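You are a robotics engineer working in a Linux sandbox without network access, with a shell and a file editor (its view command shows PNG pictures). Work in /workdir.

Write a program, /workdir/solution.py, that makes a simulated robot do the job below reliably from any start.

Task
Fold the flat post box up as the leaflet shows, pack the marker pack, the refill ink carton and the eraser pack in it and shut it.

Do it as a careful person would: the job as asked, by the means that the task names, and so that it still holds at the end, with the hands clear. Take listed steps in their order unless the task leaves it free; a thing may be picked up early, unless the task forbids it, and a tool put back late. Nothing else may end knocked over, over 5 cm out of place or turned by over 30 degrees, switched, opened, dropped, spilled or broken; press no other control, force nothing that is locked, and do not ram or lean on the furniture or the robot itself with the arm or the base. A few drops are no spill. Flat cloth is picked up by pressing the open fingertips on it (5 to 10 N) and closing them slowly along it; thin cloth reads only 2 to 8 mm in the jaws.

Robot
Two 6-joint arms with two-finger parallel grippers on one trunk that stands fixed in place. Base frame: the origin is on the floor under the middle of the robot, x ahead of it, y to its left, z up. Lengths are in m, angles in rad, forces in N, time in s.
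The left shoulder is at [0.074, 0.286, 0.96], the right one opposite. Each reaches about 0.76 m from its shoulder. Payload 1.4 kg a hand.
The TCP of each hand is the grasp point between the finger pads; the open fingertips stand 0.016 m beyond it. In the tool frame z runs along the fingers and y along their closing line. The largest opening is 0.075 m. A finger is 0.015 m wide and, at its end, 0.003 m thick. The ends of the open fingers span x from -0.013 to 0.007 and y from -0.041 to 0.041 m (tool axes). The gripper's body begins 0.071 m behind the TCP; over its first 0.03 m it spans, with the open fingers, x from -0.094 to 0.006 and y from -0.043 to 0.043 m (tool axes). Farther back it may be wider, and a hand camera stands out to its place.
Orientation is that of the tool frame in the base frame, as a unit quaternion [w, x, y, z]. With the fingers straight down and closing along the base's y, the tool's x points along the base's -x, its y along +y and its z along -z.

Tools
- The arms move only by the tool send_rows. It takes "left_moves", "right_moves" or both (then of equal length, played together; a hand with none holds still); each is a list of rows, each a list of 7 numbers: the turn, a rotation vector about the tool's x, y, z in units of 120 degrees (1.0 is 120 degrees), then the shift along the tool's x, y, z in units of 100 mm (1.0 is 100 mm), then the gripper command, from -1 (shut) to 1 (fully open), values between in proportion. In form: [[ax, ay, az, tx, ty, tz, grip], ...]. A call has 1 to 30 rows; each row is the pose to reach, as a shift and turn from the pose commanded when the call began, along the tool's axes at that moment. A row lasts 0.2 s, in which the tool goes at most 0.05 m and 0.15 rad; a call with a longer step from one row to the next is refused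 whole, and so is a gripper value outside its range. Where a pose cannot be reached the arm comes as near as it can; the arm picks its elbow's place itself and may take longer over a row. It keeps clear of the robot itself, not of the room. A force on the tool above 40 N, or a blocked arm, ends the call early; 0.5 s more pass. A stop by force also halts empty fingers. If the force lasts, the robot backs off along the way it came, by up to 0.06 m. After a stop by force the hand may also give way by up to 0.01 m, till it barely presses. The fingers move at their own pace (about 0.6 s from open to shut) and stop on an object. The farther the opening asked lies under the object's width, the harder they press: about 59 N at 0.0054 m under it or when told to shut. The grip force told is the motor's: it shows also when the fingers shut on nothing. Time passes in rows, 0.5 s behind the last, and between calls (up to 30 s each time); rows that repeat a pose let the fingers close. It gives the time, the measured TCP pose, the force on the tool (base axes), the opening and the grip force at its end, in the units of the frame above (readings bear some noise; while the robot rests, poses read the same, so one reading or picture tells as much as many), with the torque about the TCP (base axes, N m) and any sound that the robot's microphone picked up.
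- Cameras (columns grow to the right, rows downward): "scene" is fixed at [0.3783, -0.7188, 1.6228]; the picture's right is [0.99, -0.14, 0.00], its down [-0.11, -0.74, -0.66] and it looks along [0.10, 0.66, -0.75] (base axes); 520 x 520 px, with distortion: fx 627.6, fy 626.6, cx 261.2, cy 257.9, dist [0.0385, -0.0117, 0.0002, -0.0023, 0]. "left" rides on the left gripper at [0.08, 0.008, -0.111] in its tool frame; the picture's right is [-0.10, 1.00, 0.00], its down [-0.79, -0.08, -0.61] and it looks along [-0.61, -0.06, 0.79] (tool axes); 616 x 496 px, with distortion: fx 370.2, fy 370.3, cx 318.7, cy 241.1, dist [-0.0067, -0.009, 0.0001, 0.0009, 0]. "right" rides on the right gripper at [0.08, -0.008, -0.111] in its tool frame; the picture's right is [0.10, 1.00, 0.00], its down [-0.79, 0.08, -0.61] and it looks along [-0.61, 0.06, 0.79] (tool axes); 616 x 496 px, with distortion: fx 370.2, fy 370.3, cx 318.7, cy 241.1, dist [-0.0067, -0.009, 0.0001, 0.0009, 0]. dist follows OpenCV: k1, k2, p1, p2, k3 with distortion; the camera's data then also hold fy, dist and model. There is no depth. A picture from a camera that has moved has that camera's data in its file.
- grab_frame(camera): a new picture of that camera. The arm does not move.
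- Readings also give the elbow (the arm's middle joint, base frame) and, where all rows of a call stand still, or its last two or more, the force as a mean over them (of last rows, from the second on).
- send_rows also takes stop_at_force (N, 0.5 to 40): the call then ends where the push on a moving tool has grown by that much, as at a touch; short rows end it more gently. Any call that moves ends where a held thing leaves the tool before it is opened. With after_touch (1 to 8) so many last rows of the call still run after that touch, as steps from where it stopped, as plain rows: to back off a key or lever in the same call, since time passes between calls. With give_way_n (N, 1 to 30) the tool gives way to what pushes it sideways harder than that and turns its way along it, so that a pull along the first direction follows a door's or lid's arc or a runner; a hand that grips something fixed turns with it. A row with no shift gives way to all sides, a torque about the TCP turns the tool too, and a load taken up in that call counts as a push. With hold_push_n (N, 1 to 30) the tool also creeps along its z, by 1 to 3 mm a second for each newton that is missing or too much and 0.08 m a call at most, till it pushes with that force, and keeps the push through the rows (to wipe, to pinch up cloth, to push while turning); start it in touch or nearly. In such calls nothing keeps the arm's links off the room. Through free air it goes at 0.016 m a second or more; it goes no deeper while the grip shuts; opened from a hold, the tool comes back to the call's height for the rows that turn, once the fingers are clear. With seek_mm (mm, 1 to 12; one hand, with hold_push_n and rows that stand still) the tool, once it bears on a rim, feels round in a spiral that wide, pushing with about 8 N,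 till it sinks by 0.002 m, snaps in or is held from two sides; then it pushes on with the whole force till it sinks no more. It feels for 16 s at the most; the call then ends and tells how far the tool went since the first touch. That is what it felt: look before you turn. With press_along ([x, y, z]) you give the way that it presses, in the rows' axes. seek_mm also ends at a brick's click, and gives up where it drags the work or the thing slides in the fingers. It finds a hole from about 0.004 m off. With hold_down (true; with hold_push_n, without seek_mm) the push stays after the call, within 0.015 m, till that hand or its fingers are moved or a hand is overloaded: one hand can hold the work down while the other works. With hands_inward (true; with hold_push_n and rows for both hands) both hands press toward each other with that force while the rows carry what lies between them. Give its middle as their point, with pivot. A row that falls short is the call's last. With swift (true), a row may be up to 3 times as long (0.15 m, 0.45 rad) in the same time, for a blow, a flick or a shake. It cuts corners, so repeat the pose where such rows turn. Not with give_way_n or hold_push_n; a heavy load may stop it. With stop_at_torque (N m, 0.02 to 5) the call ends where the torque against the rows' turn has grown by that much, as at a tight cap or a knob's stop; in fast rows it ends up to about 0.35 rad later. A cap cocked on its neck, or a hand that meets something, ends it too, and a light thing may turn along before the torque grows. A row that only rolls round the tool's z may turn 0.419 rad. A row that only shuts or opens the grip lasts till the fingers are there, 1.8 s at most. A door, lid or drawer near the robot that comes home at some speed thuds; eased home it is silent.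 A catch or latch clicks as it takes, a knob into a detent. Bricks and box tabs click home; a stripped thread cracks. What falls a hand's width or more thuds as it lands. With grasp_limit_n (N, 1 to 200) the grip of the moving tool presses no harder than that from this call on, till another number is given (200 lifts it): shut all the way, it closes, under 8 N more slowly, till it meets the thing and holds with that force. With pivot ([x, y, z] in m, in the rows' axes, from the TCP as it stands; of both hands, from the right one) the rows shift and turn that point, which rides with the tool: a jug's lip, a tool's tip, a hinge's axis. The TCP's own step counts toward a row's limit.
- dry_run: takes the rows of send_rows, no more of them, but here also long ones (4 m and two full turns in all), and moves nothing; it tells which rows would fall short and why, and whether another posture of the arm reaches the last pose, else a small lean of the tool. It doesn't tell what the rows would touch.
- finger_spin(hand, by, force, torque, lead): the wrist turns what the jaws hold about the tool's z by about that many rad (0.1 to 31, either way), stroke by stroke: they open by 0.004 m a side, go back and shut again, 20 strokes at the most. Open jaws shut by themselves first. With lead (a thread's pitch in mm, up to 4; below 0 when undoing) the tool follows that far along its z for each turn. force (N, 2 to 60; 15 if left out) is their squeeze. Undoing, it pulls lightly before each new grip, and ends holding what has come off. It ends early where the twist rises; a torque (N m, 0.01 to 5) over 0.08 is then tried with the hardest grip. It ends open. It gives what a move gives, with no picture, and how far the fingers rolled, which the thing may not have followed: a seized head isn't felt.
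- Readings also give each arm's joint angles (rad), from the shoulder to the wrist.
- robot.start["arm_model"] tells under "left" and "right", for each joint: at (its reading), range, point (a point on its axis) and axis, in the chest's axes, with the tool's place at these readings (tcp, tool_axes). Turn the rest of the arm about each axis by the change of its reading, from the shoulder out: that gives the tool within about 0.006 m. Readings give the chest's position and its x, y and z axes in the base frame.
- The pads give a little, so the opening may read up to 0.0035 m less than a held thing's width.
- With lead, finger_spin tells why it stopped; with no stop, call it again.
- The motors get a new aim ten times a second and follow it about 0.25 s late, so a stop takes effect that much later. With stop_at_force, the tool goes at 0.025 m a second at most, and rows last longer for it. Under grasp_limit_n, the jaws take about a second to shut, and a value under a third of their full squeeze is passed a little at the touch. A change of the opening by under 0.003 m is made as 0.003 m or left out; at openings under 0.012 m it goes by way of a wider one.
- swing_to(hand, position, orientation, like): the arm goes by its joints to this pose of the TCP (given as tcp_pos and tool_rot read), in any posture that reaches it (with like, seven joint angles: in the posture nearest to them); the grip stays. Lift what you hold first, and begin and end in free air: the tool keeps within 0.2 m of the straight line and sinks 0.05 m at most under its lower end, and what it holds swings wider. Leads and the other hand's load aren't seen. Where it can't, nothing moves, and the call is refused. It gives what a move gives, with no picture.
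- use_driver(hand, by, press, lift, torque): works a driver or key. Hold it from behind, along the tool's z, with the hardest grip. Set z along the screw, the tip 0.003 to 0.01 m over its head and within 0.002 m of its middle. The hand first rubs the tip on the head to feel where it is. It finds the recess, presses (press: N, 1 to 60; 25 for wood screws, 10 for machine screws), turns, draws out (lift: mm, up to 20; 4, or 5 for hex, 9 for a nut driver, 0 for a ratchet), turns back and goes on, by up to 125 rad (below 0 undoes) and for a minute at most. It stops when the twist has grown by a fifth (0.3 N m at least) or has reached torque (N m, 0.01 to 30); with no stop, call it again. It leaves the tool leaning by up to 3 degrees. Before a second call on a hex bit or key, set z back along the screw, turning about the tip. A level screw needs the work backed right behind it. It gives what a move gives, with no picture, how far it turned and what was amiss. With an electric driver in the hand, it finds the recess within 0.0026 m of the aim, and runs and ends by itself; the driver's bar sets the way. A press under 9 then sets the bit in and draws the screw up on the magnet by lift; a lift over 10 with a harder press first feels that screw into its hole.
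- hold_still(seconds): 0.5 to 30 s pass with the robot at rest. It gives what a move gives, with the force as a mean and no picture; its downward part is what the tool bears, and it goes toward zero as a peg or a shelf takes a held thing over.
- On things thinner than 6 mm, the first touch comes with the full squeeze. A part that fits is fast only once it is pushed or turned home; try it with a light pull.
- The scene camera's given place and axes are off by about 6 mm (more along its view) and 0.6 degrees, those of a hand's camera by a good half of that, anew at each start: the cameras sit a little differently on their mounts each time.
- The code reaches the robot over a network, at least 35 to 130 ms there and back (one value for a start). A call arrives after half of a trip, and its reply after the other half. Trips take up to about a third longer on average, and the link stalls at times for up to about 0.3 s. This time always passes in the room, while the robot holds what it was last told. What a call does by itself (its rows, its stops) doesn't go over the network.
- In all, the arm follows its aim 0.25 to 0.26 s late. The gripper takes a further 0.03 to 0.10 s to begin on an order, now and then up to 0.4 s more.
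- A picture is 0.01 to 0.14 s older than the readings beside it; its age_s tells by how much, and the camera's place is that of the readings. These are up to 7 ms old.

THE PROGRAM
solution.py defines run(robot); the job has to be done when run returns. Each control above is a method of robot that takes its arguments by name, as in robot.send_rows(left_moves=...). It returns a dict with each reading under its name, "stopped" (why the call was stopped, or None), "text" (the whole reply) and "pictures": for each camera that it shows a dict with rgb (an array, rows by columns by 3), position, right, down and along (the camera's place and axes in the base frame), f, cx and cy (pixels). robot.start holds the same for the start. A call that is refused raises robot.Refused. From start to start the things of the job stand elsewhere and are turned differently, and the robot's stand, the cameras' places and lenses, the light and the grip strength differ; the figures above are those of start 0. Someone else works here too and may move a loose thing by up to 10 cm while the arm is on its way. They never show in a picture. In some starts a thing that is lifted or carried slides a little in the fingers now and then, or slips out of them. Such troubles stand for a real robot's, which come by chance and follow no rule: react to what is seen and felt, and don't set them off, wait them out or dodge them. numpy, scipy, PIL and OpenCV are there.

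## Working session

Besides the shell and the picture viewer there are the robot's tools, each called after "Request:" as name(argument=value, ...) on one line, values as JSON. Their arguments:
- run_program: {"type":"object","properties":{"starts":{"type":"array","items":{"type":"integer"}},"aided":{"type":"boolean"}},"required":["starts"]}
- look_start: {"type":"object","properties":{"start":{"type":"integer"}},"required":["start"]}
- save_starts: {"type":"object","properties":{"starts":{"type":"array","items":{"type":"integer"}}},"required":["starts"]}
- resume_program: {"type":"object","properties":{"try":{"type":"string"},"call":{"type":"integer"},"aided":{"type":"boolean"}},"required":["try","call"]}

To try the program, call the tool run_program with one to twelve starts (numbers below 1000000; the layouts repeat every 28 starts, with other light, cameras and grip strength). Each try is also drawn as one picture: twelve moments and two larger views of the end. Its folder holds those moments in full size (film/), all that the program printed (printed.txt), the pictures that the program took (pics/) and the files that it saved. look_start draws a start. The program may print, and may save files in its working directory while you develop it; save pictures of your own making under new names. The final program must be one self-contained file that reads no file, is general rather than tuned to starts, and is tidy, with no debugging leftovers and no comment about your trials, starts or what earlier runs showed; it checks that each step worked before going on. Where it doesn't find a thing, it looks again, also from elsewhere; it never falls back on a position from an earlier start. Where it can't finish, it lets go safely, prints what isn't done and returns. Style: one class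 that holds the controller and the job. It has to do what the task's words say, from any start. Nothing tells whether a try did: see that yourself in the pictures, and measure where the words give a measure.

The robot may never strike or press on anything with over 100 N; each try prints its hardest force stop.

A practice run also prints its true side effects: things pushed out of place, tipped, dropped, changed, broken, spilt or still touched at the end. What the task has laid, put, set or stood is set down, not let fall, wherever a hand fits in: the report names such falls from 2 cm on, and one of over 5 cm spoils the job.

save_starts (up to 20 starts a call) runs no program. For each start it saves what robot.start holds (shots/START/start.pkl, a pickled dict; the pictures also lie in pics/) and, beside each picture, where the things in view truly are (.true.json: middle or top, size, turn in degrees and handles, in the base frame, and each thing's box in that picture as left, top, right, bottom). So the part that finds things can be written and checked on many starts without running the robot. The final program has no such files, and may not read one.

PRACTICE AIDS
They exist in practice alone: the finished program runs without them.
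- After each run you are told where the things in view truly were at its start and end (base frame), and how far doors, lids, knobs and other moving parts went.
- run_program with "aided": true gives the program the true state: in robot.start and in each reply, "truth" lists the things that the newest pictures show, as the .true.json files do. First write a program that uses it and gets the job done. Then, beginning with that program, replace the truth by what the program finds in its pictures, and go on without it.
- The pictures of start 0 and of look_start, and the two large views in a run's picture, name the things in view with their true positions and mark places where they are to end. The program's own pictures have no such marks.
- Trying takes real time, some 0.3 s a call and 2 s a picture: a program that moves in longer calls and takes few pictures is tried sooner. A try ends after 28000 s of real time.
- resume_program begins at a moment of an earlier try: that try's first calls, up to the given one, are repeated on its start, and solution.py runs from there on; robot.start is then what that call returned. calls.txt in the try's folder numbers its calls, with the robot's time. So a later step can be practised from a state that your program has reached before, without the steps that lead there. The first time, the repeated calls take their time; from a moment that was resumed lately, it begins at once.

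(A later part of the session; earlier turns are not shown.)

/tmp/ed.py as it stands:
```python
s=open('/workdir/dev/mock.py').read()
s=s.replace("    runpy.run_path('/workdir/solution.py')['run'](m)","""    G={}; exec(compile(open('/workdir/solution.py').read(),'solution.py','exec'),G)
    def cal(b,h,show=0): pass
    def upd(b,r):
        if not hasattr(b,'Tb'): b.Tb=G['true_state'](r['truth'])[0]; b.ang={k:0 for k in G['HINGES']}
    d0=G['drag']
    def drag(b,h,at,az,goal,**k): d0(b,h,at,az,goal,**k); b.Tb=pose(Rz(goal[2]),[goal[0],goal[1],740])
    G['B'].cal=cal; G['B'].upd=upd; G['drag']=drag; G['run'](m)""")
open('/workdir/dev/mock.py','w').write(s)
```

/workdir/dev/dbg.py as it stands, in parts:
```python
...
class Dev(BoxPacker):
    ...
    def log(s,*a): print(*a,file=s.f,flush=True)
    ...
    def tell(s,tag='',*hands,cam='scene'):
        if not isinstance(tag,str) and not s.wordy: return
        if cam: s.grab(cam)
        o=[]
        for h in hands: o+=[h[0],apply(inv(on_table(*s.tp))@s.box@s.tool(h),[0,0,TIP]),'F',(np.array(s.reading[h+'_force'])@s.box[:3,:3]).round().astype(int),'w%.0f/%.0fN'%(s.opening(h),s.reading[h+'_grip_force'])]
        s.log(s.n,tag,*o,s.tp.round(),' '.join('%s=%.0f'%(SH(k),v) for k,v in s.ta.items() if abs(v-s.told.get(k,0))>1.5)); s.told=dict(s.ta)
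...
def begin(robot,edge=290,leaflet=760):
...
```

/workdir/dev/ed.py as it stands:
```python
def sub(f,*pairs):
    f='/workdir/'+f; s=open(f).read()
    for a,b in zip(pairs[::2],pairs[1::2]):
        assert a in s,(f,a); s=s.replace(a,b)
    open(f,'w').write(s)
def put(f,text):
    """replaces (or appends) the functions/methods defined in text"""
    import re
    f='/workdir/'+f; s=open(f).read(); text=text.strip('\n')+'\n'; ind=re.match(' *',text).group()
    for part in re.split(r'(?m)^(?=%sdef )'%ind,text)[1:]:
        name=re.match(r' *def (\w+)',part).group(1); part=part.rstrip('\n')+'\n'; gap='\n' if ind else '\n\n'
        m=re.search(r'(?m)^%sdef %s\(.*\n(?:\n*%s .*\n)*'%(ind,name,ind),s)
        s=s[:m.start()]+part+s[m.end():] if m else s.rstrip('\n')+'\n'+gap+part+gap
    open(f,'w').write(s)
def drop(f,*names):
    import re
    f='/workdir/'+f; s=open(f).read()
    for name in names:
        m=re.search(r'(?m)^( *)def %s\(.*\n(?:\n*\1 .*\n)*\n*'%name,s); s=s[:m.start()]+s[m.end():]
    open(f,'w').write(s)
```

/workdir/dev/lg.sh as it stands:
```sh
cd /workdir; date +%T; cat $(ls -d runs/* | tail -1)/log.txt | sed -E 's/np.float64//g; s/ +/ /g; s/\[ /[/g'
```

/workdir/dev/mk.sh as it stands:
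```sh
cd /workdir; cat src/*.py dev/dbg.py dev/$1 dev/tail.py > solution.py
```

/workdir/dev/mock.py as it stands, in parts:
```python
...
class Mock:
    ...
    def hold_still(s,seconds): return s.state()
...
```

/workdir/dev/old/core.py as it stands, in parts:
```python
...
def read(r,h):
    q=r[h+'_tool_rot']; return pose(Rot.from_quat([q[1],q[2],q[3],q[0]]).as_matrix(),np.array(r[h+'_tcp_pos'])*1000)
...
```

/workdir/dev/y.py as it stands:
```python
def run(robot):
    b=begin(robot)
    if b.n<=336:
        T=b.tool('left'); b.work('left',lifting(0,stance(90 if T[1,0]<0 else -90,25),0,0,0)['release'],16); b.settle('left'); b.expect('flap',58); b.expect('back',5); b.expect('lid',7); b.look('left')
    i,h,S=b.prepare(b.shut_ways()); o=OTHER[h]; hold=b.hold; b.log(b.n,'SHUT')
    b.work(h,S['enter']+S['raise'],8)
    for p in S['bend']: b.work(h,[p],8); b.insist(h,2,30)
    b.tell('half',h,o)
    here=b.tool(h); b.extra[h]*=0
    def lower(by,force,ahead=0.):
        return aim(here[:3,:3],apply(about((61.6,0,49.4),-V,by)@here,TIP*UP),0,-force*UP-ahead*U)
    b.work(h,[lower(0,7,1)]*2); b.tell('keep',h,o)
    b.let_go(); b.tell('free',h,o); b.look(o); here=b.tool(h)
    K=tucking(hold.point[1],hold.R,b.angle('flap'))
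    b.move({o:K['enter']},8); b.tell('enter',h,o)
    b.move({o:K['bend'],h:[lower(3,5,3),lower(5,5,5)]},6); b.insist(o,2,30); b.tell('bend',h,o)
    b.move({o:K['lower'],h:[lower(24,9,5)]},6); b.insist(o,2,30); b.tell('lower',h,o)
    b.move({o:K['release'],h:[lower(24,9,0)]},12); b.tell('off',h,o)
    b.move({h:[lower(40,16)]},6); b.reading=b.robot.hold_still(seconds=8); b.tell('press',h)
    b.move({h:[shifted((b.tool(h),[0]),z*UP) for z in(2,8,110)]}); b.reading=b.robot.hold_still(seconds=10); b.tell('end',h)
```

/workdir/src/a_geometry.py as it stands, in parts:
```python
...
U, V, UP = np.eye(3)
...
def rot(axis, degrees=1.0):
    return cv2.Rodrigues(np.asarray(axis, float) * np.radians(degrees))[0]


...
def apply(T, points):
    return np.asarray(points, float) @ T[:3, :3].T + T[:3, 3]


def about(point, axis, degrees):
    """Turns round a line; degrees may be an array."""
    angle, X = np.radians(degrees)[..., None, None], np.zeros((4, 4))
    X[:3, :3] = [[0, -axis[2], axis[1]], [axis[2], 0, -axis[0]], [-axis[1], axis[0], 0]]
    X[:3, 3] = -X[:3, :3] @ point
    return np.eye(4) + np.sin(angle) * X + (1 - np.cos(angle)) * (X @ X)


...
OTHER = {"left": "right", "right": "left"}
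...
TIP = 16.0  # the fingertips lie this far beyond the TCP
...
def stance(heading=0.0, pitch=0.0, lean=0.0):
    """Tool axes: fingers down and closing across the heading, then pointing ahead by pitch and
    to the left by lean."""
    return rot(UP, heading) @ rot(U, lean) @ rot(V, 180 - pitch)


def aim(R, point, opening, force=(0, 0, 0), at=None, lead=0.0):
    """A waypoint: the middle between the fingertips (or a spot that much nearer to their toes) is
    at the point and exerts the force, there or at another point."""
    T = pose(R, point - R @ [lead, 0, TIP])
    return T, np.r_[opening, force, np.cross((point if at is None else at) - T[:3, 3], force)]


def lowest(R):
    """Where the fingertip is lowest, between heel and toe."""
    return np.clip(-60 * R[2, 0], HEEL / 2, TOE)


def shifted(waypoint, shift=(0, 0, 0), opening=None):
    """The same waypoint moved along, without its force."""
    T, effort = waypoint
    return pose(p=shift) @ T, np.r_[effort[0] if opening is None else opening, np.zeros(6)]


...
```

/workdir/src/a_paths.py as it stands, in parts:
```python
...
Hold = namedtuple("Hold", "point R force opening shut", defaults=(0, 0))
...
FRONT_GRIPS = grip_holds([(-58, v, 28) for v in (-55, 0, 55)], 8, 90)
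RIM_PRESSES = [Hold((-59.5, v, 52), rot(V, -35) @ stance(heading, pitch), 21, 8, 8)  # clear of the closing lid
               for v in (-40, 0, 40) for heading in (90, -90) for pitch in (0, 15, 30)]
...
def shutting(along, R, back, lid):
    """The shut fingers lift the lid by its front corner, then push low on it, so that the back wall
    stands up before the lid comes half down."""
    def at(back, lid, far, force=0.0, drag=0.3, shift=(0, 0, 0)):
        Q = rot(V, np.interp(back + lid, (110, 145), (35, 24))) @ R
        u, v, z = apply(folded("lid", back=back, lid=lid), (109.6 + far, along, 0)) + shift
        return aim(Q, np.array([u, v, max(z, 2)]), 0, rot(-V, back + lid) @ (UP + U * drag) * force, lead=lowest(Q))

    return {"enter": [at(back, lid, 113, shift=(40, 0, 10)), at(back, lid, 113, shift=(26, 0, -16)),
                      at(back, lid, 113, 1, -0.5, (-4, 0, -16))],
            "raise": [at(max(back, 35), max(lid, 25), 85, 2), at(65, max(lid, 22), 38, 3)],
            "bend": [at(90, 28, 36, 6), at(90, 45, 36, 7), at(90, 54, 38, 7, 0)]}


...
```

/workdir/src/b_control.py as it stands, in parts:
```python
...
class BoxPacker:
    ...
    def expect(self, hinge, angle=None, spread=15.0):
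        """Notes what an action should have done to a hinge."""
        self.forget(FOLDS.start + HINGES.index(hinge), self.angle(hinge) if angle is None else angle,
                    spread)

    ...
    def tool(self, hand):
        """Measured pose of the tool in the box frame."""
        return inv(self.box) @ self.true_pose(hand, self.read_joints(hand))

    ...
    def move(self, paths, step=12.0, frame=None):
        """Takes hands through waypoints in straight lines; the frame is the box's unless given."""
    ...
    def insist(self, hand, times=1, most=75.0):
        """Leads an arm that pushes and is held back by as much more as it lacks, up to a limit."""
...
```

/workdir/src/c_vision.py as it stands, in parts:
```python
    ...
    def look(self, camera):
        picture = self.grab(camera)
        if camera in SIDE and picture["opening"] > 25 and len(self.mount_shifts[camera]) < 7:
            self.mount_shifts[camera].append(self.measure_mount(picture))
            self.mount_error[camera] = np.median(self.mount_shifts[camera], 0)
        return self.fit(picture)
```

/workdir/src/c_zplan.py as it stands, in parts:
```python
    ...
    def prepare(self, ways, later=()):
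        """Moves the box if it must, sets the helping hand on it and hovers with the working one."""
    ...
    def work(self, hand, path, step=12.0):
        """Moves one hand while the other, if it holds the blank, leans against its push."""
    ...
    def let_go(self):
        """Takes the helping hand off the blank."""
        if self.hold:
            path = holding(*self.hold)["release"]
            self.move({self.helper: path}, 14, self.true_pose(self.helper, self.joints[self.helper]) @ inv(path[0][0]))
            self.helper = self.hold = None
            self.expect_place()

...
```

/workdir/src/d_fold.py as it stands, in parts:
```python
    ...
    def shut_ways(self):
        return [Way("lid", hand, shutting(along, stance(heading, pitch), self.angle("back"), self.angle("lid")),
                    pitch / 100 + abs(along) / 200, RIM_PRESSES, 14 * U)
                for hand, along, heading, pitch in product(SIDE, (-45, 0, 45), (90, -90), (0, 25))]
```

```bash
cd /workdir; sh dev/lg.sh | cut -c1-200
```

```text
18:13:12
resumed 055_start0 336
338 look l 0.72 [-1.5 1. -1.7] back=3 lid=11(8) flap=62(57)
carry to [506.7 64.3 128.3] left 1 
way lid left [-0.6 -0. -0.8] [-59.5 40. 52. ] [0.5 -0.5 -0.7]
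353 look l 0.68 [-3.3 1.2 -0.4] 
354 SHUT
366 half l [38.6 2.1 68.6] F [7 2 5] w0/43N r [-61.7 38.1 44.8] F [-1 5 21] w9/6N [511. 68. 128.] back=90 lbe=90 rbe=90 lid=55 flap=57
368 keep l [39.7 1.7 65.9] F [0 -1 8] w0/43N r [-61.6 38.3 44.4] F [-3 1 20] w9/6N [511. 68. 128.] lid=57
370 free l [39.8 2.2 65.8] F [0 -1 7] w0/43N r [-91.6 65.7 102.2] F [-6 -14 -2] w8/0N [511. 68. 128.] flap=46
371 look r 0.26 FAILED [-3.3 0.8 -0.2] back=2(90) lid=8(58) flap=57(46) rbe=85(90)
373 enter l [39.6 2. 64.9] F [0 0 6] w0/43N r [-49.6 37.6 120.2] F [5 13 1] w0/45N [511. 68. 128.] 
377 bend l [50.6 1.5 62. ] F [3 1 2] w0/44N r [-3.3 41.9 81. ] F [0 -5 1] w0/46N [522. 54. 131.] lid=65
381 lower l [50.5 1.1 53.6] F [6 1 8] w0/43N r [-12.2 36.5 60.5] F [0 2 4] w0/46N [524. 53. 131.] lid=84 flap=44
383 off l [52.2 -0.3 53. ] F [-1 0 10] w0/43N r [-74.5 42.5 106.3] F [4 10 -1] w0/45N [525. 52. 132.] 
386 press l [52.2 1.4 51.7] F [3 1 21] w0/43N [525. 52. 131.] 
389 end l [59.3 3.1 165.1] F [0 -1 -1] w0/43N [530. 45. 131.] back=82 lid=63 flap=50
```

```bash
cd /workdir; python3 - <<'E'
exec(open('dev/ed.py').read())
put('src/a_paths.py','''
def tucking(along, R):
    """The back of the shut fingers pushes the flap of the half shut lid in, past the front wall."""
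    def at(u, z, force=0.0):
        return aim(R, np.array([u, along, z]), 0, force * U, lead=lowest(R))

    return {"enter": [at(-105, 85), at(-98, 61)], "push": [at(-76, 61, 1), at(-50, 61, 6)],
            "release": [at(-70, 63), at(-100, 110)]}
''')
sub('src/a_paths.py','Hold((-59.5, v, 52), rot(V, -35) @ stance(heading, pitch), 21,','Hold((-55.5, v, 53), rot(V, -35) @ stance(heading, pitch), 15,',
'at(90, 45, 36, 7), at(90, 54, 38, 7, 0)]','at(90, 45, 38, 7)]')
open('dev/y.py','w').write('''def run(robot):
    b=begin(robot)
    i,h,S=b.prepare(b.shut_ways()); o=OTHER[h]; hold=b.hold; b.log(b.n,'SHUT')
    b.work(h,S['enter']+S['raise'],8)
    for p in S['bend']: b.work(h,[p],8); b.insist(h,2,30)
    b.reading=b.robot.hold_still(seconds=5); b.tell('half',h,o)
    here=b.tool(h); b.extra[h]*=0
    def lower(by,force,ahead=0.):
        return aim(here[:3,:3],apply(about((61.6,0,49.4),-V,by)@here,TIP*UP),0,-force*UP-ahead*U)
    b.work(h,[lower(0,6,2.5)]*2); b.tell('keep',h,o)
    b.let_go(); b.tell('free',h,o)
    K=tucking(hold.point[1],rot(V,27)@hold.R)
    b.move({o:K['enter']},8); b.move({h:[lower(16,7,1.5)]},4); b.insist(h,2,15); b.tell('enter',h,o); b.expect('back',88,4); b.expect('lid',62,8); b.expect('flap',spread=5); b.look(o)
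    b.move({o:K['push'],h:[lower(16,7,1.5),lower(16,6,4)]},6); b.insist(o,3,25); b.tell('push',h,o)
    b.move({h:[lower(34,11,4)]},4); b.tell('lower',h,o)
    b.move({o:K['release'],h:[lower(34,11,0)]},12); b.tell('off',h,o)
    b.move({h:[lower(48,17)]},6); b.reading=b.robot.hold_still(seconds=8); b.tell('press',h)
    b.move({h:[shifted((b.tool(h),[0]),z*UP) for z in(2,8,110)]}); b.reading=b.robot.hold_still(seconds=10); b.tell('end',h)
''')
E
sh dev/mk.sh y.py; python3 dev/mock.py 059 338
```

```text
resumed 059_start0 338
carry to [506.7  64.3 128.3] left 1 
way lid left [-0.6 -0.  -0.8] [-55.5  40.   53. ] [ 0.5 -0.5 -0.7]
350 SHUT
 mock ok 373 calls 57.4 s
```

```bash
cd /workdir && ls && wc -l src/*.py dev/y.py && cat dev/y.py
```

```text
bak
dev
pics
runs
shots
solution.py
src
start0
v
  332 src/a_geometry.py
  205 src/a_paths.py
  235 src/b_control.py
  183 src/c_vision.py
  185 src/c_zplan.py
  101 src/d_fold.py
   18 dev/y.py
 1259 total
def run(robot):
    b=begin(robot)
    i,h,S=b.prepare(b.shut_ways()); o=OTHER[h]; hold=b.hold; b.log(b.n,'SHUT')
    b.work(h,S['enter']+S['raise'],8)
    for p in S['bend']: b.work(h,[p],8); b.insist(h,2,30)
    b.reading=b.robot.hold_still(seconds=5); b.tell('half',h,o)
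    here=b.tool(h); b.extra[h]*=0
    def lower(by,force,ahead=0.):
        return aim(here[:3,:3],apply(about((61.6,0,49.4),-V,by)@here,TIP*UP),0,-force*UP-ahead*U)
    b.work(h,[lower(0,6,2.5)]*2); b.tell('keep',h,o)
    b.let_go(); b.tell('free',h,o)
    K=tucking(hold.point[1],rot(V,27)@hold.R)
    b.move({o:K['enter']},8); b.move({h:[lower(16,7,1.5)]},4); b.insist(h,2,15); b.tell('enter',h,o); b.expect('back',88,4); b.expect('lid',62,8); b.expect('flap',spread=5); b.look(o)
    b.move({o:K['push'],h:[lower(16,7,1.5),lower(16,6,4)]},6); b.insist(o,3,25); b.tell('push',h,o)
    b.move({h:[lower(34,11,4)]},4); b.tell('lower',h,o)
    b.move({o:K['release'],h:[lower(34,11,0)]},12); b.tell('off',h,o)
    b.move({h:[lower(48,17)]},6); b.reading=b.robot.hold_still(seconds=8); b.tell('press',h)
    b.move({h:[shifted((b.tool(h),[0]),z*UP) for z in(2,8,110)]}); b.reading=b.robot.hold_still(seconds=10); b.tell('end',h)
```

Request:
resume_program(try="059_start0", call=338, aided=true)

```text
start 0: the program ran to its end; ended at 794 s after 51 calls; force stops 0; side effects: none; picture: runs/060_start0/film.png
truly, at the start (base frame, m): flat post box middle [0.441, 0.028, 0.741], turned -80.0 degrees; marker pack middle [0.481, -0.239, 0.758], turned 106.0 degrees; flat post box inside top [0.442, 0.029, 0.743], turned -80.0 degrees; refill ink carton middle [0.568, -0.238, 0.76], turned 99.0 degrees; eraser pack middle [0.639, -0.19, 0.757], turned 111.0 degrees; flat post box inner wall middle [0.303, 0.005, 0.741], turned to -0.0 degrees (shut 90.0, open 0.0); flat post box wall top middle [0.329, 0.009, 0.741], turned to -0.0 degrees (shut 90.0, open 0.0); flat post box front wall middle [0.356, 0.014, 0.741], turned to -0.0 degrees (shut 90.0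, open 0.0); flat post box left front ear middle [0.335, 0.128, 0.741], turned to -0.0 degrees (shut 90.0, open 0.0); flat post box right front ear middle [0.374, -0.1, 0.741], turned to -0.0 degrees (shut 90.0, open 0.0); flat post box left side middle [0.421, 0.142, 0.741], turned to 0.0 degrees (shut 90.0, open 0.0); flat post box right side middle [0.46, -0.086, 0.741], turned to 0.0 degrees (shut 90.0, open 0.0); flat post box back wall middle [0.525, 0.043, 0.741], turned to -0.0 degrees (shut 90.0, open 0.0); flat post box left back ear middle [0.505, 0.156, 0.741], turned to 0.0 degrees (shut 90.0, open 0.0); flat post box right back ear middle [0.544, -0.071, 0.741], turned to 0.0 degrees (shut 90.0, open 0.0); flat post box lid middle [0.605, 0.056, 0.741], turned to -0.0 degrees (shut 90.0, open 0.0)
truly, at the end (base frame, m): flat post box middle [0.52, 0.05, 0.741], turned 36.0 degrees; marker pack middle [0.481, -0.239, 0.758], turned 106.0 degrees; flat post box inside top [0.519, 0.051, 0.743], turned 36.0 degrees; refill ink carton middle [0.568, -0.238, 0.76], turned 99.0 degrees; eraser pack middle [0.639, -0.19, 0.757], turned 111.0 degrees; flat post box lid flap middle [0.492, 0.089, 0.903], turned to 31.0 degrees (shut 90.0, open 0.0); flat post box lid middle [0.475, 0.112, 0.834], turned to 52.3 degrees (shut 90.0, open 0.0); flat post box wall top middle [0.554, 0.002, 0.79], turned to 82.5 degrees (shut 90.0, open 0.0); flat post box front wall middle [0.556, -0.001, 0.766], turned to 89.4 degrees (shut 90.0, open 0.0); flat post box inner wall middle [0.552, 0.005, 0.767], turned to 96.6 degrees (shut 90.0, open 0.0); flat post box left front ear middle [0.503, -0.034, 0.766], turned to 89.6 degrees (shut 90.0, open 0.0); flat post box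 right lid wing middle [0.557, 0.149, 0.833], turned to 87.2 degrees (shut 90.0, open 0.0); flat post box left lid wing middle [0.415, 0.047, 0.833], turned to 89.7 degrees (shut 90.0, open 0.0); flat post box right front ear middle [0.605, 0.039, 0.766], turned to 89.6 degrees (shut 90.0, open 0.0); flat post box left side middle [0.445, -0.004, 0.766], turned to 89.9 degrees (shut 90.0, open 0.0); flat post box back wall middle [0.475, 0.112, 0.761], turned to 52.3 degrees (shut 90.0, open 0.0)
truly, parts that move: flat post box inner wall turns from 90 (shut) to 0 (open) degrees: -0 at the start, -0 to 97.1 on the way, 96.6 at the end; flat post box wall top turns from 90 (shut) to 0 (open) degrees: -0 at the start, -0 to 83.4 on the way, 82.5 at the end; flat post box front wall turns from 90 (shut) to 0 (open) degrees: -0 at the start, -0 to 90.5 on the way, 89.4 at the end; flat post box left front ear turns from 90 (shut) to 0 (open) degrees: -0 at the start, -0 to 90 on the way, 89.6 at the end; flat post box right front ear turns from 90 (shut) to 0 (open) degrees: -0 at the start, -0 to 90 on the way, 89.6 at the end; flat post box left side turns from 90 (shut) to 0 (open) degrees: 0 at the start, 0 to 90 on the way, 89.9 at the end; flat post box right side turns from 90 (shut) to 0 (open) degrees: 0 at the start, 0 to 89 on the way, 89 at the end; flat post box back wall turns from 90 (shut) to 0 (open) degrees: -0 at the start, -0 to 90.6 on the way, 52.3 at the end
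```

```bash
cd /workdir && sh dev/lg.sh | cut -c1-220
```

```text
18:25:56
resumed 059_start0 338
carry to [506.7 64.3 128.3] left 1 
way lid left [-0.6 -0. -0.8] [-55.5 40. 53. ] [0.5 -0.5 -0.7]
353 look l 0.78 [-1. -0.4 -0.2] lid=13(8)
354 SHUT
364 half l [37.9 1.2 74.6] F [3 1 3] w0/41N r [-54.2 37.7 52.4] F [-4 0 17] w8/0N [511. 68. 128.] back=90 lbe=90 rbe=90 lid=47 flap=57
366 keep l [37.1 0.5 73.4] F [2 1 5] w0/40N r [-54.6 37.2 52.8] F [0 4 16] w8/0N [511. 68. 128.] lid=50
368 free l [37. 0.6 73.4] F [3 0 5] w0/42N r [-87.9 66.3 103.8] F [-3 -7 -1] w8/0N [511. 68. 128.] flap=55
373 enter l [32.1 0.7 60.6] F [1 -2 2] w0/41N r [-98.5 36.3 66. ] F [-1 0 2] w0/45N [511. 68. 128.] lid=75
374 look r 0.83 [-5.2 0.2 0.6] lid=76(75) flap=53(55) rbe=85(90)
379 push l [17.3 2.4 60.6] F [2 1 0] w0/40N r [-53.5 26.7 68.5] F [1 4 0] w0/46N [499. 80. 124.] back=87 lid=85 flap=49
381 lower l [13.9 2.8 57.3] F [8 3 9] w0/40N r [-53.6 26.7 68.6] F [0 -2 0] w0/46N [499. 80. 124.] back=90 flap=41
383 off l [15.9 1. 56.5] F [1 1 9] w0/41N r [-118.7 25.4 110.1] F [3 10 -4] w0/45N [499. 80. 124.] flap=39
386 press l [15.4 2.5 53.5] F [2 0 19] w0/41N [500. 80. 124.] lid=87 flap=11
389 end l [51.8 0.2 165.8] F [0 -1 -2] w0/40N [520. 50. 126.] back=52 lid=52 flap=31
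```

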